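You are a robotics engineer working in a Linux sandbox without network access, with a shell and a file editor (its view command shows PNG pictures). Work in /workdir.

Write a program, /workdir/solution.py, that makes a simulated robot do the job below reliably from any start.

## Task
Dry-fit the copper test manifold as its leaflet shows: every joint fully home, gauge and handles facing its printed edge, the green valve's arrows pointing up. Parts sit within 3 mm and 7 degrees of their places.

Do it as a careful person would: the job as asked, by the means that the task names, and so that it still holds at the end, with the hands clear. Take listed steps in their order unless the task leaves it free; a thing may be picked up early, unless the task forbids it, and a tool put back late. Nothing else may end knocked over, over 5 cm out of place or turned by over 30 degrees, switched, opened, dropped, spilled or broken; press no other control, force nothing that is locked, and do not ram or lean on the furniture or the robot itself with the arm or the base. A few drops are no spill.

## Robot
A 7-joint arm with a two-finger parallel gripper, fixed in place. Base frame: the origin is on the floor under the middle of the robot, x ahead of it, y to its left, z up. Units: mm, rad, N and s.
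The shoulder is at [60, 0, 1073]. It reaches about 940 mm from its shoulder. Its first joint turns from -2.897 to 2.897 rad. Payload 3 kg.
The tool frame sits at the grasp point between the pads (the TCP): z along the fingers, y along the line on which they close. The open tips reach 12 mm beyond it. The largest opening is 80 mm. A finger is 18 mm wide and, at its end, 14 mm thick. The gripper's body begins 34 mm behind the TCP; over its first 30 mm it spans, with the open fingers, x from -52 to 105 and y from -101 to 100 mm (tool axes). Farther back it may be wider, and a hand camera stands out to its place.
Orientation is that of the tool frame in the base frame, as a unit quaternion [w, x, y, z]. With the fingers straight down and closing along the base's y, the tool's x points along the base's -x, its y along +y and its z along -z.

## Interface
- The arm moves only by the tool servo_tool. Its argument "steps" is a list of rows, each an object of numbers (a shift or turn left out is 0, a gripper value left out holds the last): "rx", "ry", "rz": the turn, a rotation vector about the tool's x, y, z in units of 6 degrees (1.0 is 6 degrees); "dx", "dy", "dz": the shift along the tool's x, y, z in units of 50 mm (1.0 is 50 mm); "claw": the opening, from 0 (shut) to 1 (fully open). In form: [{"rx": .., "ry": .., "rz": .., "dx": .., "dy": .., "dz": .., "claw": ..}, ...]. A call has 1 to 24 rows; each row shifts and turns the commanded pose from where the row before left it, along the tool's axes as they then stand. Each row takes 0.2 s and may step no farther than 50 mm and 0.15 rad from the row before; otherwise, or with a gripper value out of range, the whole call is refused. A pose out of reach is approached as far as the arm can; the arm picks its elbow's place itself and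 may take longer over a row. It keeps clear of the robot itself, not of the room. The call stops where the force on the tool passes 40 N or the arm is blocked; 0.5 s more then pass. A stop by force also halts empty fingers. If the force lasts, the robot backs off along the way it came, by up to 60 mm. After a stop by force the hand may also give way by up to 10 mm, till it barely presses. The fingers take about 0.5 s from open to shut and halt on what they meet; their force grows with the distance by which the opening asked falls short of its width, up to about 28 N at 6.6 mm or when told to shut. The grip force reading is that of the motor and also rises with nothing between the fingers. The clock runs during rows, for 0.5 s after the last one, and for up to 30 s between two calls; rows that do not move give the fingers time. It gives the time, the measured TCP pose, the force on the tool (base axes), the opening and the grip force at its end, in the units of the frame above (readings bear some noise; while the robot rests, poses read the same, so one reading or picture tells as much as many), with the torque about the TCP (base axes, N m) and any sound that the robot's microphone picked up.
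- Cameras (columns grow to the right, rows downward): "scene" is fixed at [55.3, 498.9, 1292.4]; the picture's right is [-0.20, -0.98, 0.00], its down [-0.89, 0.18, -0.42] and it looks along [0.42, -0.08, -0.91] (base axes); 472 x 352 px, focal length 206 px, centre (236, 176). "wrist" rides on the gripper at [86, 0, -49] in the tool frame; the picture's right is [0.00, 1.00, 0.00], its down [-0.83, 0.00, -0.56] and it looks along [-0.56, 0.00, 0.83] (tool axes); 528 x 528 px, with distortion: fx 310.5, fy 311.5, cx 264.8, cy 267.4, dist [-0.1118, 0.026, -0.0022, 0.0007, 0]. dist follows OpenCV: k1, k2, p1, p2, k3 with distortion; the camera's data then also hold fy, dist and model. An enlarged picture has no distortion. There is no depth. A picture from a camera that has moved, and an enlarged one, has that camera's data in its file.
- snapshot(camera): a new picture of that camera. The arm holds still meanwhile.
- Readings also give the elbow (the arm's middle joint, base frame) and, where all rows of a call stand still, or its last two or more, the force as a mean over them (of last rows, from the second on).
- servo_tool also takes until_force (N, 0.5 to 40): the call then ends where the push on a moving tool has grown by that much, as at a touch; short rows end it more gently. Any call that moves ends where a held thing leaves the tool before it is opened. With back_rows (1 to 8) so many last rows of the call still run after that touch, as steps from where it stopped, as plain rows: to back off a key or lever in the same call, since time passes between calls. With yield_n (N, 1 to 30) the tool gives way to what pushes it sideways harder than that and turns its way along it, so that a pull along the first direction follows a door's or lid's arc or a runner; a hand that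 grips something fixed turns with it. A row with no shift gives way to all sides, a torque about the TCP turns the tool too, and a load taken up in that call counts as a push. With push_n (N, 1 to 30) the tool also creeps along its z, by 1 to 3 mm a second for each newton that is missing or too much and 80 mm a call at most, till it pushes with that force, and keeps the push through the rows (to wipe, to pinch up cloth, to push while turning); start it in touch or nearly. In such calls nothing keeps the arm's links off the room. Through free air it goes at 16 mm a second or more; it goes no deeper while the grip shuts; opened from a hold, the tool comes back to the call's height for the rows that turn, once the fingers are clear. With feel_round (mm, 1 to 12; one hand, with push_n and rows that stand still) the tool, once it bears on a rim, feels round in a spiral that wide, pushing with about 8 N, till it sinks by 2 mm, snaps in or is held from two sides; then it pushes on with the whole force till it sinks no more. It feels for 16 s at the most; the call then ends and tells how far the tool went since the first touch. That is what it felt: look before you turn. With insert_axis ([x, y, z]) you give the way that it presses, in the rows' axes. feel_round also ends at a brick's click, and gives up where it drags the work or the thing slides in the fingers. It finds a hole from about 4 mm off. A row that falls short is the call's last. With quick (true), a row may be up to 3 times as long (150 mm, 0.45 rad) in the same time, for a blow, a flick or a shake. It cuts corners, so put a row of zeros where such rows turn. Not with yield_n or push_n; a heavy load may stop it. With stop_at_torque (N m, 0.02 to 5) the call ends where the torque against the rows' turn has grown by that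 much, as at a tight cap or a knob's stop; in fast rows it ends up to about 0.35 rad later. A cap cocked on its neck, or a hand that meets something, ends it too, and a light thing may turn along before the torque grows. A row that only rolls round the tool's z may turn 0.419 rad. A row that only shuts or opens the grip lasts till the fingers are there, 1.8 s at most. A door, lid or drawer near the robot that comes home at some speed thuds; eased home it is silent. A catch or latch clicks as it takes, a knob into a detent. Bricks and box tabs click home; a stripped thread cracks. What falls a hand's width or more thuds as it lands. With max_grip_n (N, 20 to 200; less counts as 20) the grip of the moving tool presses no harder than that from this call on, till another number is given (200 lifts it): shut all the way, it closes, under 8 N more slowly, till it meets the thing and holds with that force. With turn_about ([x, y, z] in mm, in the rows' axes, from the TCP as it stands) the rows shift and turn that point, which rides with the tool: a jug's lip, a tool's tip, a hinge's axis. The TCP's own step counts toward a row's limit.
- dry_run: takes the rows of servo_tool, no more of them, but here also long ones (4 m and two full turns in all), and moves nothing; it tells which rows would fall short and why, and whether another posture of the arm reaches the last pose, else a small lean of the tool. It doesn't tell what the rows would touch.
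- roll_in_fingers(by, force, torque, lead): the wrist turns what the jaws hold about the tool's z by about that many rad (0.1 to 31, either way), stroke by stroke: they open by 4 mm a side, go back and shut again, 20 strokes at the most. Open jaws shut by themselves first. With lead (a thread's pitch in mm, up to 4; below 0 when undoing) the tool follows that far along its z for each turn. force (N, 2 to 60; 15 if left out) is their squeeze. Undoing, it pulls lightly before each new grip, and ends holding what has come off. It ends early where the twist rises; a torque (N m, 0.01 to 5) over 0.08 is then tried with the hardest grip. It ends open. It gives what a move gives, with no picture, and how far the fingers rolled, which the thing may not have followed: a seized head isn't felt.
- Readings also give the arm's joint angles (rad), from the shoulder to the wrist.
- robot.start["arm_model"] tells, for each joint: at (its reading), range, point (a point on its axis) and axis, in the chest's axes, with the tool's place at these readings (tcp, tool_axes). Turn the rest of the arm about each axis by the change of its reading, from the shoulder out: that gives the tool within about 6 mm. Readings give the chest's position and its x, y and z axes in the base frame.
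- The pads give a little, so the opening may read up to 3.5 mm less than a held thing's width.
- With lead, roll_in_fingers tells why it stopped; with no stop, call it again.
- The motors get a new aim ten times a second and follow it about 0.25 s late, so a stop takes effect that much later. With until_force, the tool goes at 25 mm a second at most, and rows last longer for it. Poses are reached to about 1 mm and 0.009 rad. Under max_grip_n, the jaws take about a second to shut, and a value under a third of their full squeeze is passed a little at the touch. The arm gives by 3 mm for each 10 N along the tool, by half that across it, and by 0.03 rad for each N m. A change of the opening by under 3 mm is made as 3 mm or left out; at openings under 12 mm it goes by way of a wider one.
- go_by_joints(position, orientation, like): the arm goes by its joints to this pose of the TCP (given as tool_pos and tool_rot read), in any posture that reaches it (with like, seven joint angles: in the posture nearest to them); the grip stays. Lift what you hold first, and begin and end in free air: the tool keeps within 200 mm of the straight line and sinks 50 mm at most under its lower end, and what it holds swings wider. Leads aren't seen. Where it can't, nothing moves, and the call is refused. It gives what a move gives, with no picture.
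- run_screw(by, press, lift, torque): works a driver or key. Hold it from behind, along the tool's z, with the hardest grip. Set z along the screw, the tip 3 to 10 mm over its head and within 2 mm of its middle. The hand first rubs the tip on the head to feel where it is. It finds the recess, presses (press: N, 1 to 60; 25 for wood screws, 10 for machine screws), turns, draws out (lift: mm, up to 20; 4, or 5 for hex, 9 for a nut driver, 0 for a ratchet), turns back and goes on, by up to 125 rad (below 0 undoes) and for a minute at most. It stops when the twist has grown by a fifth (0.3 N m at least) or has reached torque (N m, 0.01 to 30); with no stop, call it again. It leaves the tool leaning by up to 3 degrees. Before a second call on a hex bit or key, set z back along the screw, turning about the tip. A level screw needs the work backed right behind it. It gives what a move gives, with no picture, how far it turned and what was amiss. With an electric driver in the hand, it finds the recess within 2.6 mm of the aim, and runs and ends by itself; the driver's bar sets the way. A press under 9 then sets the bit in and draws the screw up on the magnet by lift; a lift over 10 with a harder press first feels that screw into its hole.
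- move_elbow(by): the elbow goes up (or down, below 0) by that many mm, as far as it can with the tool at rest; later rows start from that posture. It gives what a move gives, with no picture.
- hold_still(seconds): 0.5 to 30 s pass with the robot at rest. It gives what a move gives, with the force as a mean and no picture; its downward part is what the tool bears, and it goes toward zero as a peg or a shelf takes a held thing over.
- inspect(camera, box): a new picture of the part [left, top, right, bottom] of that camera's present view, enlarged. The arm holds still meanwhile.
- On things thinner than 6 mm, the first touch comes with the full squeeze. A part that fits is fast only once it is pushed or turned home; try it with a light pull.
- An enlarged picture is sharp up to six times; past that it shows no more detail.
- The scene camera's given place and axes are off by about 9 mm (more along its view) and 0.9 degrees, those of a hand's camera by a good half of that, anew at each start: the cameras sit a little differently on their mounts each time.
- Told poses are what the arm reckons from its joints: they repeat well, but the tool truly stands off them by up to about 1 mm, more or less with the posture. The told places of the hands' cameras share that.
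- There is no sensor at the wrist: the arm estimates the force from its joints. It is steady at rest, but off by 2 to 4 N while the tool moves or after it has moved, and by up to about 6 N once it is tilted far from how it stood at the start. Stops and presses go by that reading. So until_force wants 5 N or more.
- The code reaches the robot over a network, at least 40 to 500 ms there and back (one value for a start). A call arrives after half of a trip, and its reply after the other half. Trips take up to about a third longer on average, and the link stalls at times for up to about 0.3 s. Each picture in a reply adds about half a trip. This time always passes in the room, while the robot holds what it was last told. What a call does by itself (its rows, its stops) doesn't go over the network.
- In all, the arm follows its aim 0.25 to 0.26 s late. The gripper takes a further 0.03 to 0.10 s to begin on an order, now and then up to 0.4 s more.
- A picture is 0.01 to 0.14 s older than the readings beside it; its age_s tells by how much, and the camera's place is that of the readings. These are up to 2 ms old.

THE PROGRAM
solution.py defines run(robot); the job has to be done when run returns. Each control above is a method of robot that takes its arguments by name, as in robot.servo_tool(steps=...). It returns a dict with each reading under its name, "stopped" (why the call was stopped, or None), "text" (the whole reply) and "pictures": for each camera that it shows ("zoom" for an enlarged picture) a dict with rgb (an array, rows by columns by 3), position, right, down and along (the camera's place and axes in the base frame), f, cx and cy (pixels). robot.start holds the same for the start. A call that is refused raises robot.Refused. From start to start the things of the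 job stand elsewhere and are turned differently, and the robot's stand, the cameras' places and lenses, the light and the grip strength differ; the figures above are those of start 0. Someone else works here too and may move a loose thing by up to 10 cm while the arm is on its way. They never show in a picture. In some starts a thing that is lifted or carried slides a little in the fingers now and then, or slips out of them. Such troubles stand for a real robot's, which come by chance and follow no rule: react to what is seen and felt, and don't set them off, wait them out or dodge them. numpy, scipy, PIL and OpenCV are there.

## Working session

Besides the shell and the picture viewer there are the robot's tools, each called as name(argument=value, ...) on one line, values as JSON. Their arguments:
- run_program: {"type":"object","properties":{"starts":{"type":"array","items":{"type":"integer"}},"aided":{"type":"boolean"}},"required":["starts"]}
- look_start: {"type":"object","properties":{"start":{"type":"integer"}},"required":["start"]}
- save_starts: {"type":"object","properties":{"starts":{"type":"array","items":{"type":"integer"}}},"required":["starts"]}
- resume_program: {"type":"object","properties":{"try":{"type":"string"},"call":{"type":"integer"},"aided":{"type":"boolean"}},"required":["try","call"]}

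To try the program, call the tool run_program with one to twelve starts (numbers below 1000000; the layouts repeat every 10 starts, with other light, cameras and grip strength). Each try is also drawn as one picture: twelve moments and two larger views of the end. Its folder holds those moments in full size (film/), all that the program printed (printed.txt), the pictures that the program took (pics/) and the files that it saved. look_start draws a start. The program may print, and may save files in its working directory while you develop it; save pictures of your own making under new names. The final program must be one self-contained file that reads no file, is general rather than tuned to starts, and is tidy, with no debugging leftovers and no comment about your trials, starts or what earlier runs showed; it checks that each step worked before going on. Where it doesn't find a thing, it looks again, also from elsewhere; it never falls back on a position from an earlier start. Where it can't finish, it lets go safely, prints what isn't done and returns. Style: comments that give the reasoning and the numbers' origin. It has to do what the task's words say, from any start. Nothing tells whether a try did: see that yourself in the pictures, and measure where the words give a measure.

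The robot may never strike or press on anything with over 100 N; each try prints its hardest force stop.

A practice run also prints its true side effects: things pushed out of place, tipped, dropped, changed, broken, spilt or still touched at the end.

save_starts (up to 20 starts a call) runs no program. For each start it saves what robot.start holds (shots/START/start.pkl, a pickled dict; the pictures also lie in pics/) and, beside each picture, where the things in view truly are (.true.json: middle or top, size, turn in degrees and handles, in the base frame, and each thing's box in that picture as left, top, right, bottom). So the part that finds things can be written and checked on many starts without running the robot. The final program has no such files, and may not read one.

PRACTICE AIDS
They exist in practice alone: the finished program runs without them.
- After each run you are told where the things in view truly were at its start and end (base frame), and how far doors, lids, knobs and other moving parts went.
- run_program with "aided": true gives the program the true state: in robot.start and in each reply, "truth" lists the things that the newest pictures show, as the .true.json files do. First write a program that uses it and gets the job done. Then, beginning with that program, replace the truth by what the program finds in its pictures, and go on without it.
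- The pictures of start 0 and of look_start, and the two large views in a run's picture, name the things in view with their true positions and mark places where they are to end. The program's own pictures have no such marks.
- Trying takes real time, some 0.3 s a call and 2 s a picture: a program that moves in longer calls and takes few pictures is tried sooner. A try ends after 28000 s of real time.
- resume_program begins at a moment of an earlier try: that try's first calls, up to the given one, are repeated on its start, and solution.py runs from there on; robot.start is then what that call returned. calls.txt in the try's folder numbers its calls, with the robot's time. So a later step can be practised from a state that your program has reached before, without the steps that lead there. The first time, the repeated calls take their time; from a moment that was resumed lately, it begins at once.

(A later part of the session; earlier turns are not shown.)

```bash
cd /workdir; cat src/g_plan.py; cat dev/dlib.py dev/c1.py dev/hooks.py
```

```text
# ----------------------------------------------------------------------------- planning

PALM_SHAPE = Shape(PALM)
PALM_POINTS = PALM_SHAPE.skin(11)
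FINGER_POINTS = Shape(fingers(2)).skin(4.5)
PLAY = 13.0         # how much wider than a part the fingers open to go round it
LIFT = 46.0         # a part goes straight up and down by so much, out of a cup or onto a joint
CLOSE = 5.0         # a push begins so far from the part
STAND_OFF = 70.0    # from so far back along the fingers, the hand camera looks straight at a part


def hand_points(opening):
    """Points on the fingers at one opening or several."""
    return FINGER_POINTS + np.multiply.outer(np.asarray(opening) / 2 - 1, np.sign(FINGER_POINTS[:, 1:2]) * Y)


def opening_for(width, skew):
    """How far the fingers (18 mm wide) open for a part that lies askew between them."""
    return np.minimum(width / np.cos(skew) + 18 * np.tan(abs(skew)) + PLAY, 80)


def skewed(T, skew):
    return pose(rot(Z * skew) @ T[..., :3, :3], T[..., :3, 3])


class Grips:
    """All ways to hold one kind of part: tool poses in its frame, with widths and costs."""

    def __init__(self, kind):
        columns = zip(*(self.on_site(kind, site) for site in kind.sites))
        self.poses, self.widths, self.costs = (np.concatenate(column) for column in columns)
        self.levers = kind.heft * np.cross(apply(inverse(self.poses), kind.balance[None])[:, 0], Y)

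    @staticmethod
    def on_site(kind, site):
        length, axis = np.linalg.norm(site.b - site.a), unit(site.b - site.a)
        if site.across is None:
            closings = rot(np.outer(np.arange(1 if kind.spins else 16) * np.pi / 8, axis)) @ frame_along(axis)[:, 0]
        else:
            closings = [site.across, -site.across]
        stops = site.a + np.outer(np.linspace(-3, length + 3, int(min(length, 60) / 4.5) + 3), axis)
        poses, costs = [], []
        for y in closings:
            for z in rot(np.outer(np.arange(32) * np.pi / 16, y)) @ frame_along(y)[:, 0]:
                # Only a part that may have to be turned over is ever held from below.
                if z[2] > 0.2 and kind is not CHECK:
                    continue
                # Stopping short of the middle lets the tips clear the bench beside a lying part.
                aside = z - (z @ axis) * axis
                for short in (0, 3, 5.6, 8.2) if np.linalg.norm(aside) > 0.5 else (0,):
                    poses.append(pose(np.column_stack([np.cross(y, z), y, z]), stops - short * unit(aside)))
                    costs.append(np.full(len(stops), site.cost + 0.04 * short))
        poses, costs = np.concatenate(poses), np.concatenate(costs)

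        # The pads span x from -8.3 to 8.3 and z from -5.6 to 10.1; their outer millimetre doesn't count.
        spine = apply(inverse(poses), np.linspace(site.a, site.b, int(length) + 1))
        touch = ((np.abs(spine[..., 0]) < 7.4) & (np.abs(spine[..., 2] - 2.25) < 6.9)).sum(1)
        poses, costs = poses[touch >= 6], (costs + 1.2 * ramp(touch, 14, 0))[touch >= 6]

        # Neither the closing fingers nor the palm may meet any other bit of the part.
        skin, free = kind.shape.skin(3), []
        for chunk in np.array_split(inverse(poses), len(poses) // 400 + 1):
            points = apply(chunk, skin)
            x, y, z = np.abs(points[..., 0]), np.abs(points[..., 1]), points[..., 2]
            outer = (site.width + PLAY) / 2 + np.where(z < -8, 29, 17)
            swept = (x < np.where(z < -8, 12.5, 10.5)) & (z < 13.5) & (y > site.width / 2 + 0.5) & (y < outer)
            swept[z < -28] |= PALM_SHAPE.gap(points[z < -28].T) < 4
            free.append(~swept.any(1))
        free = np.concatenate(free)
        return poses[free], np.full(free.sum(), float(site.width)), costs[free]


grips_of = lru_cache(None)(Grips)


def equivalents(kind, flips=True):
    """The turns that leave a part as it was."""
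    spins = pose(rot(np.outer(np.arange(24 if kind.spins else 1) * np.pi / 12, Z)))
    return np.concatenate([spins @ flip for flip in kind.same[:2 if flips else 1]])


def alike(part):
    """All poses that a part may be said to have; if it spins, they include those that lie level."""
    roll = heading(part.pose[2]) if part.kind.spins else 0.0
    return part.pose @ pose(rot(Z * roll)) @ equivalents(part.kind)


# The poses in which a move may find or leave a part, a fee for each, and how much the hand's lean
# counts there. A lying part may also be taken askew: the closing pads turn it square to themselves.
End = namedtuple('End', 'poses fees weight skew', defaults=[0.0])

# A way to take a part to a goal. `grip` is the tool's pose in the part's frame; `source` and
# `goal` are the part's poses as it's taken and as it's put.
Move = namedtuple('Move', 'part grip width skew source goal cost')


class Planner:
    """Chooses grips, viewpoints and ways that keep the arm clear of what the scene holds."""

    def __init__(self, chain):
        self.chain, self.bench = chain, -np.inf
        self.refused = []       # tool poses that the arm turned out not to reach
        self.pushes_made = 0

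    def slack(self, poses, points, things):
        """The room (mm) to spare at each tool pose, for the palm and for these points on the
        fingers and their load. The palm's points are coarser and it swings more, so it needs more."""
        tips, palm = apply(poses, points), apply(poses, PALM_POINTS)
        return np.min([np.minimum(gap(tips, things) - 1, tips[..., 2] - self.bench).min(1),
                       0.7 * (np.minimum(gap(palm, things, 30) - 3, palm[..., 2] - self.bench).min(1) - 4)], 0)

    def link_slack(self, postures, things):
        """The room to spare between the wrist and forearm, taken as balls of 62 mm, and the things
        or the robot's own column."""
        _, points, axes = self.chain.forward(postures)
        wrist, fore = points[:, 5], unit(points[:, 3] - points[:, 5])
        balls = np.stack([wrist, wrist + 65 * axes[:, 5], wrist - 65 * axes[:, 5], points[:, 6] - 120 * axes[:, 6]]
                         + [wrist + along * fore for along in (80, 160, 240)], 1)
        room = np.minimum(gap(balls, things, 80), balls[..., 2] - self.bench)
        column = np.clip(balls, self.chain.shoulder - 1e3 * Z, self.chain.shoulder + 80 * Z)
        return np.minimum(room.min(1) - 62, np.linalg.norm(balls - column, axis=2)[:, :4].min(1) - 215)

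    def reach_costs(self, poses, things):
        """Little where the arm reaches a pose at ease, infinite where it can't."""
        postures, ease = (values[:, 0] for values in self.chain.postures(poses))
        fine = (ease > -0.25) & (self.link_slack(postures, things) > 6)
        for T in self.refused:
            fine &= np.abs(poses - T)[:, :3].dot([150, 150, 150, 1]).max(1) > 50
        return np.where(fine, 6 * (0.5 - ease) ** 2, np.inf)

    def visit_costs(self, poses, openings, things):
        """The cost of bringing the open hand to each pose along its fingers, if it can also rise
        from there with a load and back out."""
        costs = np.zeros(len(poses))
        for back, up, weight in ((0, 0, 1.5), (1, 0, 0.5), (0, 1, 0), (1 / 3, 0, 0), (2 / 3, 0, 0), (0, 0.5, 0), (1, 1, 0)):
            live = np.flatnonzero(np.isfinite(costs))
            if len(live):
                moved = shifted(poses[live] @ pose(p=-back * STAND_OFF * Z), up * LIFT * Z)
                slack = self.slack(moved, hand_points(openings[live]), things)
                costs[live] += np.where(slack > 4.5 * back + up, weight * np.exp(-np.abs(slack) / 3.5), np.inf)
        live = np.flatnonzero(np.isfinite(costs))
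        if len(live):
            both = np.concatenate([poses[live], poses[live] @ pose(p=-STAND_OFF * Z)])
            costs[live] += self.reach_costs(both, things).reshape(2, -1).max(0)
        return costs

    def lean_costs(self, grips, places, weight):
        """For each grip and place of the part, a cost for the hand's lean, and for the lever by
        which the part's weight swivels it between the pads (the wheel valve creeps at 15 mm).
        It's infinite if the hand would lie flat, reach into the bench or be too far out."""
        up = np.einsum('pj,gjk->gpk', places[:, 2], grips.poses)
        room = self.chain.most_room(*(np.einsum('pij,gj->gpi', places[:, :3], grips.poses[..., k]) for k in (3, 2)))
        corners = np.vstack([box.corners for box in PALM[:4]])
        lowest = np.min([up[..., :3] @ corner for corner in corners], 0) - 4
        lowest = np.minimum(lowest, 12 * up[..., 2] - 9 * np.abs(up[..., 0])) + up[..., 3]
        lean = np.arccos(np.clip(-up[..., 2], -1, 1))
        moment = np.einsum('gpk,gk->gp', up[..., :3], grips.levers)
        costs = weight * ((lean / 0.8) ** 2 + (moment / 14) ** 2) + ramp(room, 0.5, 0) ** 2
        return np.where((lean < 1.65) & (lowest > self.bench) & (room > 0.08), costs, np.inf)

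    def plan(self, part, things, goal=None, source=None, limit=9.0):
        """The cheapest Move that takes the part from where it is (or from another End) to the goal,
        or None; without a goal, the cheapest way to take hold of it. Each grip's costs at both
        ends begin as lower bounds. The most promising are worked out in full, till a finished
        grip is near enough to the best bound; the longer that takes, the less it asks."""
        grips = grips_of(part.kind)
        ends = [source or End(alike(part), 0.0, 0.5)] + ([goal] if goal else [])
        costs = [self.lean_costs(grips, end.poses, end.weight) + end.fees for end in ends]
        if ends[0].skew:
            costs[0][grips.widths >= 50] = np.inf       # taken by its ends, it would jam instead
        known = [np.isinf(cost) for cost in costs]

        def totals(costs):
            return grips.costs + sum(cost.min(1) for cost in costs)

        for enough in np.arange(0.2, 6, 0.1):
            sure = [np.where(done, cost, np.inf) for cost, done in zip(costs, known)]
            best, least = totals(sure).argmin(), totals(sure).min()
            if least < min(totals(costs).min() + enough, limit):
                places = [end.poses[cost[best].argmin()] for end, cost in zip(ends, sure)]
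                return Move(part, grips.poses[best], grips.widths[best], ends[0].skew, places[0], places[-1], least)
            if totals(costs).min() >= limit:
                return None
            for end, cost, done in zip(ends, costs, known):
                # What each grip would cost with each place, if its other end is at its best. A
                # little chance spreads the work over different grips.
                hope = np.where(done, np.inf, cost + (totals(costs) - np.minimum(cost.min(1), 1e3))[:, None]).ravel()
                order = np.flatnonzero(hope < min(least, limit))
                order = order[np.argsort(hope[order] + enough * RANDOM.random(len(order)))[:120]]
                g, p = np.unravel_index(order, cost.shape)
                cost[g, p] += self.visit_costs(skewed(end.poses[p] @ grips.poses[g], end.skew),
                                               opening_for(grips.widths[g], end.skew), things + [part] if end.skew else things)
                done[g, p] = True
        return None

    def take(self, part, things, limit=9.0):
        """A good way to take hold of a part, askew if need be, or None."""
        best = None
        for skew in (0, 0.35, -0.35, 0.7, -0.7):
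            source = End(alike(part), 3 * abs(skew), 0.5, skew)
            best = self.plan(part, things, source=source, limit=best.cost if best else limit) or best
            if best and best.cost < 4:
                break
        return best

    def place(self, held, opening, things, goals, fees):
        """The goal that is cheapest for a part already in the hand, or None."""
        tools = goals @ inverse(held.pose)
        costs = fees + angle_between(tools[:, :3, 2], -Z) ** 2
        costs += self.visit_costs(tools, np.full(len(tools), opening), things)
        return goals[costs.argmin()] if np.isfinite(costs.min()) else None

    def plan_push(self, part, way, things):
        """The tool pose from which the shut fingertips, going along `way`, push the part through
        about its balance point; None if the hand or the part has no room for that."""
        ahead, middle, skin = unit(way), apply(part.pose, part.kind.balance), part.skin(3)
        # It may slide along an edge at a slight angle.
        lengths = np.arange(0, np.linalg.norm(way), 10)
        room = gap(skin + lengths[:, None, None] * ahead, things).min(1)
        if (room < min(room[0], 0) - 1.5 - lengths / 7).any():
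            return None
        axes = np.array([ahead, np.cross(Z, ahead), Z])
        skin = (skin - middle) @ axes.T
        lane = skin[np.abs(skin[:, 1]) < 16]
        # The same poses are tried each time, so that answers for different things can be compared.
        dice = np.random.default_rng(self.pushes_made)
        leans, headings = dice.normal(0, 0.35, (1500, 3)) * (X + Y), np.outer(dice.uniform(-np.pi, np.pi, 1500), Z)
        poses, costs = [], []
        for lean, R in zip(leans, rot(leans) @ rot(headings) @ downward(0)):
            tips = hand_points(0) @ (axes @ R).T
            rise = skin[:, 2].min() + dice.uniform(2.5, 0.4 * np.ptp(lane[:, 2])) - tips[:, 2].min()
            tips = tips[tips[:, 2] + rise < lane[:, 2].max() + 3]
            front, aside = tips[tips[:, 0] > tips[:, 0].max() - 3], dice.uniform(-11, 11)
            place = lane[:, 0].min() - CLOSE - front[:, 0].max(), aside - front[:, 1].mean(), rise
            poses.append(pose(R, middle + place @ axes))
            costs.append(lean @ lean + abs(aside) / 8 + 4 / (np.ptp(front[:, 1]) + 4))
        poses, costs = np.array(poses), np.array(costs)
        for share in np.linspace(0, 1, len(lengths) // 3 + 2):
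            live = np.flatnonzero(np.isfinite(costs))
            visits = self.visit_costs(shifted(poses[live], share * way), np.zeros(len(live)), things if share else things + [part])
            costs[live] += visits / 3
        return poses[costs.argmin()] if np.isfinite(costs.min()) else None

    def viewpoints(self, camera, target, distances, pitches, things, lowest=0.0):
        """Tool poses from which the camera looks at the target, the directions of those looks,
        and their costs."""
        radial = heading(target - self.chain.shoulder)
        tilt = np.arcsin(camera.in_tool[2, 2])      # how far it looks down when the fingers do
        poses, costs = [], []
        for turn in np.arange(12) * np.pi / 6:
            for pitch in np.radians(pitches):
                R = downward(radial + turn, tilt - pitch)
                for k, distance in enumerate(distances):
                    eye = target - distance * R @ camera.in_tool[:3, 2]
                    poses.append(pose(R, eye - R @ camera.in_tool[:3, 3]))
                    costs.append(0.4 * k)
        poses, costs = np.array(poses), np.array(costs)
        fine = (self.slack(poses, hand_points(80), things) > 18) & (poses[:, 2, 3] > lowest)
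< truncated lines 261-265 >
...ra.in_tool[:3, 2], costs

    def climb(self, T, height, points, things):
        """Clear legs from a pose up to a height, or None. A hand that leans in under something
        has to back out first."""
        need, back = min(self.slack(T[None], points, things)[0] - 2, 0), -STAND_OFF * T[:3, 2]
        for way in (0 * back, back, back * (X + Y), 2 * back):
            legs = [line(T, shifted(T, way)), line(shifted(T, way), self.raised(shifted(T, way), height))]
            if all(self.slack(leg, points, things).min() > need for leg in legs):
                return legs

    def passable(self, path, points, things, margin):
        """Whether a path leaves the margin to spare; at its ends there may be less, if that soon grows."""
        slack, steps = self.slack(path, points, things), np.arange(len(path))
        need = np.minimum(max(slack[0], 4) - 1.5 + steps, max(slack[-1], 4) - 1.5 + steps[::-1])
        return (slack > np.minimum(need, margin)).all()

    def ways(self, start, goal, points, things, ceiling):
        """Ways from start to goal that are clear for the hand and its load, the lowest first: up,
        across and down, each leg as a list of poses. Tight ways come last."""
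        direct = self.chain.arc(start, goal)
        for margin in (12, 6):
            if len(direct) < 3 or self.passable(direct, points, things, margin):
                yield [direct]
            for height in np.arange(min(start[2, 3], goal[2, 3], ceiling - 30) + 25, ceiling + 25, 28):
                up, down = (self.climb(T, height, points, things) for T in (start, goal))
                if up and down:
                    across = self.chain.arc(up[-1][-1], down[-1][-1])
                    if self.passable(across, points, things, margin):
                        yield up + [across] + backward(down)

    def routes(self, posture, start, goal, onward, points, things, ceiling):
        """Of the lowest few ways, those that the arm can follow from a posture, and on to the pose
        `onward`; each with the posture in which it ends."""
        for _, legs in zip(range(6), self.ways(start, goal, points, things, ceiling)):
            postures = self.chain.follow(posture, np.concatenate(legs + [line(goal, onward)]))
            if postures is not None:
                room, slack = self.chain.room(postures), self.link_slack(postures, things)
                if room.min() > min(0.05, room[0] - 0.01) and slack.min() > min(0, slack[0] - 3):
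                    yield legs, postures[-1]

    def raised(self, T, height):
        """The pose lifted to a height; at the edge of the arm's reach it's also drawn inward."""
        out = (T[:3, 3] - self.chain.shoulder) * [1, 1, 0]
        lift = max(height - T[2, 3], 0)
        inward = np.clip(np.linalg.norm(out) - 700, 0, 0.6 * max(lift - 80, 0))
        return shifted(T, lift * Z - inward * unit(out))

    def wriggle(self, posture, T, points, things):
        """A pose close by that is higher and leaves more room to the hand and the joints, or None."""
        steps = RANDOM.uniform(-1, 1, (400, 6)) * (np.arange(400) > 0)[:, None]     # the first stays put
        poses = pose(rot(0.07 * steps[:, 3:]) @ T[:3, :3], T[:3, 3] + 9 * steps[:, :3])
        postures, left = self.chain.solve(np.tile(posture, (400, 1)), poses, 4)
        slack = np.minimum(self.slack(poses, points, things), self.link_slack(postures, things))
        gains = poses[:, 2, 3] + 2 * np.minimum(slack, 15) + 300 * np.minimum(self.chain.room(postures), 0.4)
        best = np.argmax(np.where((left < 1) & (slack > min(slack[0] - 0.3, 1)), gains, -np.inf))
        return poses[best] if best else None

    def way_up(self, posture, T, points, things, ceiling):
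        """A route from a pose to one high over the bench, and its last posture, or None. It ends
        upright if it can; a hand that still leans hangs lower, so it goes higher."""
        azimuth, radius, _, u, v, roll = self.chain.polar(T)
        easy = np.clip(roll, 0.6 - self.chain.high[6], -0.6 - self.chain.low[6])
        for keep, farthest, turn in ((0, 640, easy), (0.5, 560, roll), (1, 480, roll), (0, 520, easy / 2), (1.4, 480, roll)):
            height = ceiling + 80 * min(keep * np.hypot(u, v), 1)
            top = self.chain.cartesian(np.array([[azimuth, np.clip(radius, 420, farthest), height, keep * u, keep * v, turn]]))[0]
            for route in self.routes(posture, T, top, top, points, things, ceiling):
                return route
import pickle,json,glob,sys,time
def log(*a,**k): print(*[np.round(x,2) if isinstance(x,(float,np.ndarray,np.floating)) else x for x in a],flush=True)
for _f in sorted(glob.glob('/workdir/src/*.py')): exec(compile(open(_f).read(),_f,'exec'))
np.set_printoptions(suppress=True,precision=2,linewidth=170)
def draw(view,pts,im=None,s=2,col=(0,255,0),cam=False):
    if im is None: im=cv2.resize(view.rgb[:,:,::-1],None,fx=s,fy=s,interpolation=cv2.INTER_CUBIC)
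    uv=view.pixels(pts) if cam else view.project(pts)
    for u in uv[view.inside(uv)]:
        cv2.circle(im,tuple(int(round(c)) for c in ((u+0.5)*s-0.5)*4),3,col,-1,cv2.LINE_AA,2)
    return im
def grid(ims,cols,name,flip=False):
    h=max(i.shape[0] for i in ims); w=max(i.shape[1] for i in ims)
    ims=[np.pad(i[::-1,::-1] if flip else i,((0,h-i.shape[0]),(0,w-i.shape[1]),(0,0))) for i in ims]
    while len(ims)%cols: ims.append(ims[0]*0)
    cv2.imwrite(name,np.vstack([np.hstack(ims[i:i+cols]) for i in range(0,len(ims),cols)]))
CAM = pose([[0, -.8266, -.5627], [1, 0, 0], [0, -.5627, .8266]], [85.9, 0, -48.3])
def loadcal(f,cam=None):
    cam=cam or Camera(CAM); vs=[]
    for tag,p,R,w,q,pic in pickle.load(open(f,'rb')):
        v=cam.take(pic,w); v.tag=tag; v.q=q; v.wide=pic.get('dist') is not None; vs.append(v)
    return cam,vs
def freefit(views,build,x0,prior,spreads,pitch=1.5,occl=None,rounds=3,verbose=False):
    """build(x,view)->(shape,T camera-from-model); dimensions may depend on x"""
    x=np.array(x0,float); x0=x.copy(); prior=np.array(prior,float)
    for spread in spreads:
      for _ in range(rounds):
        H=np.diag(1/prior**2); g=(x0-x)/prior**2; res=[]
        for v in views:
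            def pts(x):
                sh,T=build(x,v); eye=inverse(T)[:3,3]
                f=[s.edges(eye,pitch) for s in sh.solids]
                return sh,T,eye,np.vstack([a for a,b in f]),np.vstack([b for a,b in f])
            sh,T,eye,P,Tn=pts(x)
            aside=0.05*unit(np.cross(P-eye,Tn))
            seen=~(sh.hides(eye,P+aside)&sh.hides(eye,P-aside))
            seen&=v.inside(v.pixels(apply(T,P)),4)
            if occl: seen&=~occl(v,apply(T,P))
            if seen.sum()<5: continue
            uv=v.pixels(apply(T,P[seen])); al=unit(v.pixels(apply(T,P[seen]+0.2*Tn[seen]))-uv); n=np.column_stack([-al[:,1],al[:,0]])
            scale=v.K[0,0]/apply(T,P[seen])[:,2].mean(); width=max(spread*scale,0.8)
            off,w=Sight(v,None,None).nearest_edges(uv,n,width)
            res.append(np.median(np.abs(off[w>0.5]))/scale if (w>0.5).any() else np.nan)
            w=w/(1+(off/(0.7*width))**2)**2/max(0.6*scale,1.5)**2
            J=np.zeros((len(uv),len(x)))
            for i in range(len(x)):
                if prior[i]<1e-5: continue
                for sg in (1,-1):
                    d=np.zeros(len(x)); d[i]=sg*prior[i]*1e-4
                    _,T2,_,P2,_=pts(x+d)
                    if len(P2)==len(P):
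                        J[:,i]=((v.pixels(apply(T2,P2[seen]))-uv)*n).sum(1)/d[i]; break
            J[np.abs(J).max(1)>1e4]=0
            H+=J.T@(J*w[:,None]); g+=J.T@(w*off)
        C=np.linalg.inv(H); x+=C@g
      if verbose: print(spread,x,np.array(res))
    return x,np.sqrt(np.diag(C)),np.array(res)
def six(x): return pose(rot(x[3:6]),x[:3])
def ortho(v,O,u,w,ur,wr,s=6,step=10,marks=None):
    """metric picture of the plane through O with axes u (right), w (up)"""
    U=np.arange(ur[0],ur[1],1/s); W=np.arange(wr[1],wr[0],-1/s)
    P=np.array(O,float)+U[None,:,None]*u+W[:,None,None]*w
    im=np.ascontiguousarray(sample(v.rgb,v.project(P))[:,:,::-1]); ov=im.copy()
    for a in range(int(np.ceil(ur[0]/step))*step,int(ur[1])+1,step):
        x=int(round((a-ur[0])*s)); cv2.line(ov,(x,0),(x,len(W)),(255,255,0),1); cv2.putText(im,str(a),(x+1,len(W)-3),0,0.33,(0,255,255),1);cv2.putText(ov,str(a),(x+1,len(W)-3),0,0.33,(0,255,255),1)
    for a in range(int(np.ceil(wr[0]/step))*step,int(wr[1])+1,step):
        y=int(round((wr[1]-a)*s)); cv2.line(ov,(0,y),(len(U),y),(255,255,0),1); cv2.putText(im,str(a),(1,y-2),0,0.33,(0,255,255),1);cv2.putText(ov,str(a),(1,y-2),0,0.33,(0,255,255),1)
    return cv2.addWeighted(im,0.65,ov,0.35,0)
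def loadpic(f,m):
    j=json.load(open(f+'.json')); j['rgb']=cv2.imread(f+'.png')[:,:,::-1].copy(); return j
def survey(s):
    cam,vs=loadcal(f'/workdir/runs/009_start{s}/cal.pkl'); cam.error,cam.cast,M=pickle.load(open('/workdir/dev/cal9.pkl','rb'))[s]
    return cam,[v for v in vs if v.wide],M
KINDS={k.name:k for k in PARTS+(MANIFOLD,PIPE_BOARD,FITTINGS_BOARD,LEAFLET)}
class Run:
    def __init__(s,name):
        s.dir=glob.glob(f'/workdir/runs/{name}*')[0]; s.states={}; s.calls={}
        with open(s.dir+'/states.pkl','rb') as h:
            while True:
                try: n,m,a,st=pickle.load(h)
                except EOFError: break
                s.states[n]=st; s.calls[n]=(m,a)
        s.start=pickle.load(open(s.dir+'/start.pkl','rb'))
    def camera(s,n):
        st=s.states[n]; c=Camera(st['in_tool']); c.error=st['error']; c.cast=st['cast']; return c
    def view(s,n,cal=None):
        files=sorted((g for g in glob.glob(f'{s.dir}/pics/*.png') if '/000_' not in g),key=lambda g:int(g.split('/')[-1].split('_')[0]))
        f=files[[k for k in sorted(s.calls) if s.calls[k][0] in ('inspect','snapshot')].index(n)][:-4]
        return s.camera(cal or n).take(loadpic(f,None),s.states[n]['opening'])
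    def load(s,n):
        st=s.states[n]; return Thing(KINDS[st['held'][0]],st['tool']@st['held'][1])
    def scene(s,n):
        st=s.states[n]; sc=Scene(Thing(MANIFOLD,st['manifold']))
        sc.furniture=[Thing(KINDS[k],T) for k,T in st['furniture']]; sc.loose=[Thing(KINDS[k],T,m) for k,T,m in st['loose']]
        sc.fitted={SLOTS[i]:Thing(SLOTS[i].kind,T) for i,T in st['fitted']}
        try: sc.places=np.load(s.dir+'/places.npy')
        except Exception: pass
        return sc
def over(view,thing,im=None,s=1,col=(0,255,0),pitch=1.0):
    P,_=thing.kind.shape.edges(apply(inverse(thing.pose),view.eye),pitch)
    return draw(view,apply(thing.pose,P),im,s,col)
def tr(t): return ''
import sys; sys.path.insert(0,'/workdir/dev')
import dlib
from dlib import *
cv2.setNumThreads(1)
def survey(name):
    r=Run(name); ns=[k for k in sorted(r.calls) if r.calls[k][0] in ('inspect','snapshot')]
    last=int([l for l in open(r.dir+'/log.txt') if 'pads' in l][0].split()[0][1:])
    cam=r.camera(last+1); fin=cam.error.copy(); cam.error=np.eye(4); r.camera=lambda n:cam
    vs=[r.view(n) for n in ns if n<=last]
    return r,cam,vs[:2],vs[2:],Thing(MANIFOLD,r.states[last]['manifold']),fin
if __name__=='__main__':
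    r,cam,pads,views,man,fin=survey('021_start69'); print(len(views),man.pose[:3,3])
    cal=calibrate(cam,man,views,pads)
    ims=[over(v,cal) for v in views if v.sees(man.skin(20)).mean()>.3]
    cv2.imwrite('/workdir/view/a.png',np.vstack([np.hstack([cv2.resize(x,(520,520)) for x in ims[i:i+3]]) for i in (0,3)])[...,::-1])


# ---- development hooks
import pickle as _pk, time as _tm, sys as _sy
cv2.setNumThreads(1)
np.set_printoptions(suppress=True, precision=2, linewidth=200)
_LOG = open('log.txt', 'w'); _T0 = _tm.time(); _EV = []; _JOB = []; _TR = [None]; _N = [0]
def _f(x):
    if isinstance(x, (float, np.floating)): return f'{x:.2f}'
    if isinstance(x, (list, tuple)): return '(' + ' '.join(_f(y) for y in x) + ')'
    return str(x)
def log(*a):
    s = ' '.join(_f(x) for x in a); _LOG.write(f'[{_N[0]} {_tm.time()-_T0:.0f}s] ' + s + '\n'); _LOG.flush()
    if a[0] in ('MISHAP',): print(_N[0], s[:150])
_NAMES = {'short copper riser':'short riser','medium copper riser':'medium riser','long copper riser':'long riser','blue ball cock':'ball cock','air silencer':'silencer','manifold gauge':'gauge'}
def tr(thing):
    T = _TR[0]
    if not T: return ''
    T = T['things'] if isinstance(T, dict) else T
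    c = [t for t in T if _NAMES.get(t['name'], t['name']) == thing.kind.name]
    if not c: return 'T:none'
    t = min(c, key=lambda t: np.linalg.norm(thing.centre - t['centre']))
    d = np.array(t['centre']) - thing.centre
    return 'T:%s yaw %s tilt %d/%d' % (d.round(1), '-' if thing.kind.spins else round(float(np.degrees(wrap(np.radians(t['yaw']) - heading(thing.pose[:3, 0])))), 1), t['tilt'], round(np.degrees(angle_between(thing.pose[:3, 2], Z))))
def trace(arm, args):
    r = arm.now
    if r['stopped'] and 'until_force' not in args and 'push_n' not in args or 'heard' in r['text'] or 'short' in r['text']:
        log('  reply', r['stopped'], r['text'].split(']]')[-1][-200:].strip())
def _state(job):
    sc, arm = job.scene, job.arm
    d = dict(error=arm.camera.error, cast=arm.camera.cast, in_tool=arm.camera.in_tool, opening=arm.opening, tool=arm.tool, q=arm.now['joint angles'],
             held=arm.held and (arm.held.kind.name, arm.held.pose.copy()), refused=list(arm.planner.refused))
    if sc: d.update(manifold=sc.manifold.pose, furniture=[(t.kind.name, t.pose) for t in sc.furniture], loose=[(t.kind.name, t.pose, t.merit) for t in sc.loose],
                    fitted=[(SLOTS.index(s), t.pose) for s, t in sc.fitted.items()])
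    return d
class _Spy:
    def __init__(s, robot): s._r = robot; s.start = robot.start; s.Refused = robot.Refused
    def __getattr__(s, name):
        f = getattr(s._r, name)
        def g(**k):
            _N[0] += 1
            if _JOB:
                with open('states.pkl', 'ab') as h: _pk.dump((_N[0], name, k if name != 'servo_tool' else {a: b for a, b in k.items() if a != 'steps'}, _state(_JOB[0])), h)
            r = f(**k)
            if 'truth' in r and name in ('inspect', 'snapshot'):
                _TR[0] = r['truth']
                with open('truth.pkl', 'ab') as h: _pk.dump((_N[0], r['truth']), h)
            return r
        return g
_init = Job.__init__
def _new(self, robot): _init(self, _Spy(robot)); _JOB.append(self); _pk.dump({k: v for k, v in robot.start.items() if k != 'pictures'}, open('start.pkl', 'wb'))
Job.__init__ = _new
def report(job):
    sc = job.scene; np.save('places.npy', sc.places)
    log('furniture', [(t.kind.name, sc.local(t.pose[:3, 3])[:2].round(), round(t.merit, 2)) for t in sc.furniture], len(sc.places))
    for t in sc.loose: log('  ', t.kind.name, sc.local(t.centre).round(), round(np.degrees(angle_between(t.pose[:3, 2], Z))), t.merit)
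def finish(job):
    print('fitted', len(job.scene.fitted) if job.scene else None, 'calls', _N[0], 'real', round(_tm.time() - _T0), 'cpu', round(_tm.process_time()))
```

```bash
cd /workdir; grep -H "furniture" runs/0{15,18,21,24}*/log.txt | sed 's/runs\///; s/log.txt:\[[0-9]* [0-9]*s\] furniture//' | cut -c1-190; sed -n 1,222p src/b_models.py | grep -n -i -A22 "FITTINGS_BOARD\b\|def board" | head -90
```

```text
015_start25/ ((pipe board [-288.  -59.] 0.65) (fittings board [331. -65.] 0.66) (leaflet [-52. 163.] 0.68)) 3166
015_start51/ ((pipe board [-315.  -60.] 0.61) (fittings board [341. -34.] 0.64) (leaflet [-73. 159.] 0.63)) 3204
015_start53/ ((pipe board [-289.  -67.] 0.73) (fittings board [ 308. -108.] 0.42) (leaflet [  9. 114.] 0.74)) 3149
015_start54/ ((pipe board [-307.  -31.] 0.70) (fittings board [315. -51.] 0.64) (leaflet [-146.  137.] 0.71)) 3178
015_start56/ ((pipe board [-311.   -6.] 0.59) (fittings board [320. -60.] 0.64) (leaflet [-53. 171.] 0.67)) 3207
015_start57/ ((pipe board [-315.  -60.] 0.67) (fittings board [327. -36.] 0.62) (leaflet [ 86. 165.] 0.72)) 3105
021_start60/ ((pipe board [-315.  -60.] 0.64) (fittings board [315. -56.] 0.61) (leaflet [-120.  175.] 0.66)) 4357
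021_start61/ ((pipe board [-314.  -60.] 0.59) (fittings board [341. -34.] 0.66) (leaflet [-73. 159.] 0.63)) 4367
021_start62/ ((pipe board [-360.  -49.] 0.68) (fittings board [327. -71.] 0.66) (leaflet [-32. 189.] 0.81)) 4449
021_start63/ ((pipe board [-289.  -67.] 0.72) (fittings board [ 308. -101.] 0.62) (leaflet [  9. 114.] 0.73)) 4035
021_start68/ ((pipe board [-315.  -60.] 0.71) (fittings board [302. -26.] 0.65) (leaflet [ -1. 169.] 0.76)) 4324
021_start69/ ((fittings board [-279.  -80.] 0.23) (fittings board [319. -59.] 0.26) (leaflet [ 18. 180.] 0.29)) 3853
024_start64/ ((pipe board [-307.  -31.] 0.66) (fittings board [314. -46.] 0.42) (leaflet [-146.  137.] 0.73)) 4210
024_start65/ ((pipe board [-288.  -59.] 0.72) (fittings board [332. -65.] 0.74) (leaflet [-52. 163.] 0.72)) 4360
024_start66/ ((pipe board [-311.   -6.] 0.59) (fittings board [320. -60.] 0.63) (leaflet [-53. 170.] 0.70)) 4390
024_start67/ ((pipe board [-315.  -60.] 0.66) (fittings board [326. -33.] 0.40) (leaflet [ 86. 165.] 0.67)) 4364
024_start69/ ((pipe board [-281.  -85.] 0.69) (fittings board [320. -60.] 0.61) (leaflet [ 16. 166.] 0.71)) 4401
024_start72/ ((pipe board [-361.  -49.] 0.66) (fittings board [327. -65.] 0.39) (leaflet [-33. 189.] 0.67)) 4458
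178:FITTINGS_BOARD = Kind('fittings board', [Box((-85, -135, 0), (85, 135, 18), WOOD)] + pegs(
179-    (-39.5, 99), (45, 100), (-44, 30.5), (41, 35), (-45, -84), (40, -94.5)), WOOD)
180-# An A3 sheet that leans back by 30 degrees.
181-LEAFLET = Kind('leaflet', [Box((-210, 0, 5), (210, 3, 303), PAPER, pose(rot(-X * np.pi / 6)))], PAPER)
182-PARTS = (SHORT, MEDIUM, LONG, COCK, WHEEL, CHECK, TAIL, SILENCER, GAUGE, BEND)
183-
184-
185-class Slot:
186-    """A place in the assembly. It stands on other slots, or on a socket given by its number."""
187-
188-    def __init__(self, kind, *on):
189-        self.kind, self.below = kind, [slot for slot in on if isinstance(slot, Slot)]
190-        self.columns = [slot.columns[0] for slot in self.below] or list(on)
191-        # The sockets' mouths are 60 mm above the bench.
192-        self.foot = max([slot.foot + slot.kind.height for slot in self.below], default=60) - JOINT
193-        along = np.array([SOCKETS[column - 1] for column in self.columns])
194-        self.pose, self.joints = pose(p=(along.mean(), 0, self.foot)), along - along.mean()
195-        self.name = f"the {kind.name} over socket {' and '.join(map(str, self.columns))}"
196-
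197-
198-def leaflet_steps():
199-    """The slots in the leaflet's order. Within a step the low parts come first, so that the hand
200-    doesn't have to work beside a tall one."""
```

```bash
cd /workdir; cat src/e_search.py; grep -n "^def \|^class \|    def " src/c_view.py
```

```text
# ----------------------------------------------------------------------------- finding things

RANDOM = np.random.default_rng(0)


def sphere(n):
    """Directions spread evenly by the golden angle."""
    z, turn = 1 - (2 * np.arange(n) + 1) / n, np.arange(n) * np.pi * (3 - np.sqrt(5))
    return np.column_stack([np.sqrt(1 - z * z) * np.cos(turn), np.sqrt(1 - z * z) * np.sin(turn), z])


DIRECTIONS = sphere(120)    # about 18 degrees apart, which moves a pipe's outline by 1 % of its radius


@lru_cache(None)
def looks_of(kind, faces=110, edges=90):
    """What a kind shows toward each direction: points on its faces with their colours and the
    area that each stands for, and points on its edges with their tangents and share of length."""
    shape, looks = kind.shape, []
    corners = np.vstack([s.corners for s in shape.solids]) - shape.centre
    colours = np.array([s.colour for s in shape.solids])
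    for direction in DIRECTIONS:
        eye, R = shape.centre + 30 * shape.reach * direction, frame_along(direction)
        low, high = (corners @ R).min(0)[:2], (corners @ R).max(0)[:2]
        grid = np.stack(np.meshgrid(*np.linspace(low, high, 36).T), -1).reshape(-1, 2)
        cell = (high - low) / 35
        rays = shape.centre + (grid + RANDOM.uniform(-0.5, 0.5, grid.shape) * cell) @ R[:, :2].T - eye
        t = shape.entries(eye, rays)
        hits = np.flatnonzero(np.isfinite(t.min(0)))
        i = hits[np.linspace(0, len(hits) - 1, faces).astype(int)]
        pitch = shape.reach / 25
        points, tangents = shape.edges(eye, pitch)
        j = np.linspace(0, len(points) - 1, edges).astype(int)
        seen = np.linalg.norm(np.cross(tangents[j], direction), axis=1)
        looks.append((eye + rays[i] * t.min(0)[i, None], colours[t.argmin(0)[i]], len(hits) * cell.prod() / faces,
                      points[j], tangents[j], seen * len(points) * pitch / edges))
    return [np.array(column, int if k == 1 else np.float32) for k, column in enumerate(zip(*looks))]


class Evidence:
    """One view, ready to judge guesses. A pixel speaks for a guess as far as it fits the guess's
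    colour better than that of what is already known to be there."""

    def __init__(self, view, known):
        self.view, self.clear = view, view.clear()
        self.fits = view.colours()
        self.depth, colour = view.render(known)
        expected = np.take_along_axis(self.fits, np.where(colour < 0, GREY, colour)[None], 0)
        self.gain = (self.fits - np.maximum(expected, 0.35)) * self.clear
        self.gain[ANY] = 0
        self.grain = view.grain() * self.clear
        self.depth = np.where(self.clear > 0, self.depth, 0)
        self.blurred = {}

    def maps(self, kind, blur):
        """The maps of gain and grain, blurred by so many pixels."""
        colours = tuple(sorted({s.colour for s in kind.shape.solids}))
        if (colours, blur) not in self.blurred:
            gain = np.zeros_like(self.gain)
            for c in colours:
                gain[c] = cv2.GaussianBlur(self.gain[c], (0, 0), blur)
            # Blur spreads a thin edge out, so it's raised again.
            grain = [cv2.GaussianBlur(g, (0, 0), blur) * np.hypot(1, blur / 1.5) for g in self.grain]
            self.blurred[colours, blur] = gain.reshape(len(gain), -1), [g.ravel() for g in grain]
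        return self.blurred[colours, blur]

    def spots(self, P, points, slack):
        """The pixels (flat index and u, v) of each guess's points, and whether they're in sight."""
        uvw = points @ np.swapaxes(P[:, :, :3], 1, 2) + P[:, None, :, 3]
        depth = np.maximum(uvw[..., 2], 1)
        u, v = uvw[..., 0] / depth, uvw[..., 1] / depth
        width, height = self.view.size
        inside = (u > 0) & (u < width - 1) & (v > 0) & (v < height - 1) & (depth > 20)
        index = np.where(inside, (v + 0.5).astype(np.int32) * width + (u + 0.5).astype(np.int32), 0)
        return index, u, v, inside & (depth < self.depth.ravel()[index] + slack)

    def facing(self, kind, poses):
        toward = ((self.view.eye - poses[:, :3, 3])[:, None] @ poses[:, :3, :3])[:, 0] - kind.shape.centre
        bins = (toward @ DIRECTIONS.T).argmax(1)
        return [column[bins] for column in looks_of(kind)], (self.view.matrix @ poses).astype(np.float32)

    def score(self, kind, poses, blur):
        """The area (mm^2) that speaks for each pose; an edge counts as a strip a twelfth of the
        thing's reach wide, and a missing one counts against it."""
        (faces, colours, area, edges, tangents, length), P = self.facing(kind, poses)
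        gain, grain = self.maps(kind, blur)
        index, _, _, seen = self.spots(P, faces, 3 + blur)
        score = area * (gain[colours, index] * seen).sum(1)
        index, u, v, seen = self.spots(P, edges, 3 + blur)
        step = tangents @ np.swapaxes(P[:, :, :3], 1, 2)
        du, dv = step[..., 0] - u * step[..., 2], step[..., 1] - v * step[..., 2]
        match = ((dv * dv - du * du) * grain[0][index] - 2 * du * dv * grain[1][index]) / (du * du + dv * dv + 1e-9)
        return score + kind.shape.reach / 12 * ((np.minimum(match, 1) - 0.25) * seen * length).sum(1)

    def tally(self, thing):
        """Of the thing's coloured faces: the share that is in sight, and the share that is in
        sight and has the right colour."""
        (faces, colours, *_), P = self.facing(thing.kind, thing.pose[None])
        index, _, _, seen = self.spots(P, faces, 3)
        counts = (colours != GREY) & (colours != ANY)
        fit = self.fits.reshape(len(self.fits), -1)[colours, index]
        return np.array([(seen & counts).sum(), (fit * (seen & counts)).sum()]) / max(counts.sum(), 8)


def search(kind, sheets, guesses, penalty=lambda kind, poses: 0, free=1, keep=24):
    """The best pose near any of the guesses, and its score. The best guesses breed: each is
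    replaced by its best random neighbour, while the blur and the steps shrink together. Steps
    go by the pixel, so the sheets' scale sets how far the search reaches; `free` weights the
    three shifts and three turns."""
    centre = kind.shape.centre
    pixel = 1 / np.mean([sheet.view.scale(apply(guesses[0], centre)) for sheet in sheets])

    def judge(poses, blur):
        return np.mean([sheet.score(kind, poses, blur) for sheet in sheets], 0) - penalty(kind, poses)

    scores = judge(guesses, 3.0)
    for blur in (3.0, 2.0, 1.3, 0.8):
        best = np.argsort(-scores)[:keep]
        guesses, keep = guesses[best], max(keep // 2, 3)
        for shrink in (1.0, 0.7, 0.5):
            poses = np.repeat(guesses, 14, 0)
            step = RANDOM.normal(0, blur * pixel * shrink, (len(poses), 6)) * free
            step *= RANDOM.random(step.shape) < 0.6
            step[::14] = 0
            R, middle = rot(step[:, 3:] * 2 / kind.shape.reach) @ poses[:, :3, :3], apply(poses, centre[None])[:, 0]
            poses = pose(R, middle + step[:, :3] - R @ centre)
            scores = judge(poses, blur).reshape(-1, 14)
            guesses, scores = poses[np.arange(len(scores)) * 14 + scores.argmax(1)], scores.max(1)
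    return guesses[scores.argmax()], scores.max()


def outline_in(view, kind, known, pitch):
    """A function from a pose to the kind's edges that this view shows."""
    depth = np.where(view.clear() > 0, view.render(known)[0], 0)
    depth = cv2.erode(np.minimum(depth, 1e4).astype(np.float32), np.ones((3, 3), np.uint8))

    def outline(T):
        points, tangents = kind.shape.edges(apply(inverse(T), view.eye), pitch)
        local = apply(inverse(view.pose) @ T, points)
        seen = local[:, 2] < sample(depth, view.pixels(local)) + 4
        return points[seen], tangents[seen]
    return outline


def polish(thing, views, known, prior, spreads, about=None, close_to=None, within=0.5):
    """Lays the thing's edges on those in the views. `prior` holds how far it may shift along the
    axes of the frame `about` (else the base's, at its centre) and turn about them. Gives the new
    thing; its merit is the share of its edges that were met. With `close_to`, only the edges round
    that point are used."""
    kind = thing.kind
    centre, reach = (thing.centre, kind.shape.reach) if close_to is None else (close_to, 30)
    about = pose(p=centre) if about is None else about
    inner = inverse(about) @ thing.pose

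    def moved(x):
        return about @ motion(x) @ inner

    sights = []
    for view in views:
        view = view.around(centre, reach + 8, min(view.scale(centre), 4.0))
        outline = outline_in(view, kind, known, max(1.5, reach / 50))
        sights.append(Sight(view, lambda x, outline=outline: outline(moved(x)),
                            lambda x, into=inverse(view.pose): into @ moved(x)))
    x, met = align(sights, np.zeros(6), prior, spreads, within)
    # Nothing shows how a round part is turned about its axis, so that is left as it was.
    twist = rotvec((inverse(thing.pose) @ moved(x))[:3, :3])[2] * kind.spins
    return Thing(kind, moved(x) @ pose(rot(-Z * twist)), met)


def volume(sheets, colours, frame, low, high, pitch):
    """For each colour, its mean gain over the views at the points of a box in a frame, as an
    array by z, y and x. It's high only where the views agree that something new is there."""
    size = np.maximum(((np.array(high) - low) / pitch).astype(int), 1)
    total = np.zeros((len(colours) + 1,) + tuple(size[::-1]), np.float32)
    for sheet in sheets:
        maps = [*np.maximum(sheet.gain[colours], -0.3), sheet.clear.astype(np.float32)]
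        maps = [cv2.merge(maps[i:i + 4]) for i in range(0, len(maps), 4)]
        P = sheet.view.matrix @ frame @ pose(np.eye(3) * pitch, low)
        u, v = np.meshgrid(np.arange(size[0]), np.arange(size[1]))
        for k in range(size[2]):
            H = np.column_stack([P[:, 0], P[:, 1], P[:, 3] + k * P[:, 2]])
            ahead = H[2, 0] * u + H[2, 1] * v + H[2, 2] > 50
            layer = np.dstack([cv2.warpPerspective(m, H, tuple(size[:2]), flags=cv2.WARP_INVERSE_MAP) for m in maps])
            total[:, k] += np.moveaxis(layer, 2, 0) * ahead
    return total[:-1] / np.maximum(total[-1], 2.5)


def peaks(field, frame, low, pitch, least):
    """The field's local maxima as (value, point in the base frame), the highest first."""
    field = ndimage.gaussian_filter(field, 0.8)
    where = np.argwhere((field == ndimage.maximum_filter(field, 5)) & (field > least))
    found = zip(field[tuple(where.T)], apply(frame, low + where[:, ::-1] * pitch))
    return sorted(found, key=lambda peak: -peak[0])


def guesses_at(kind, colour, seeds, turns):
    """Poses with these turns that put a point of this colour on one of the seeds."""
    marked, n = [s for s in kind.shape.solids if s.colour == colour], len(turns)
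    points = np.vstack([(s.surface(max(4, kind.shape.reach / 20)) * 0.7 + 0.3 * s.corners.mean(0)) for s in marked])
    anchors = points[RANDOM.integers(len(points), size=n)]
    return pose(turns, np.array(seeds)[RANDOM.integers(len(seeds), size=n)] - (turns @ anchors[..., None])[..., 0])


def any_heading(n):
    return rot(np.outer(RANDOM.uniform(-np.pi, np.pi, n), Z))
5:def told_pose(picture):
10:def ramp(value, zero, one):
14:class Camera:
17:    def __init__(self, in_tool):
22:    def take(self, picture, opening):
37:class View:
40:    def __init__(self, camera, rgb, K, told, usable, opening):
47:    def pose(self):
51:    def eye(self):
55:    def matrix(self):
58:    def pixels(self, points):
63:    def project(self, points):
66:    def rays(self, uv):
70:    def inside(self, uv, margin=1):
73:    def scale(self, point):
77:    def clear(self, pad=1.5):
85:    def sees(self, points):
88:    def resized(self, gain, low=0, high=None):
99:    def around(self, point, radius, scale):
105:    def tint(self):
111:    def colours(self):
118:        def band(low, high, soft):
137:    def tones(self):
143:    def grain(self):
151:    def render(self, things):
176:def sample(image, uv):
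185:class Sight:
189:    def __init__(self, view, outline, place):
192:    def nearest_edges(self, uv, normal, spread):
209:def align(sights, start, prior, spreads, within=0.5):
243:def motion(x):
```

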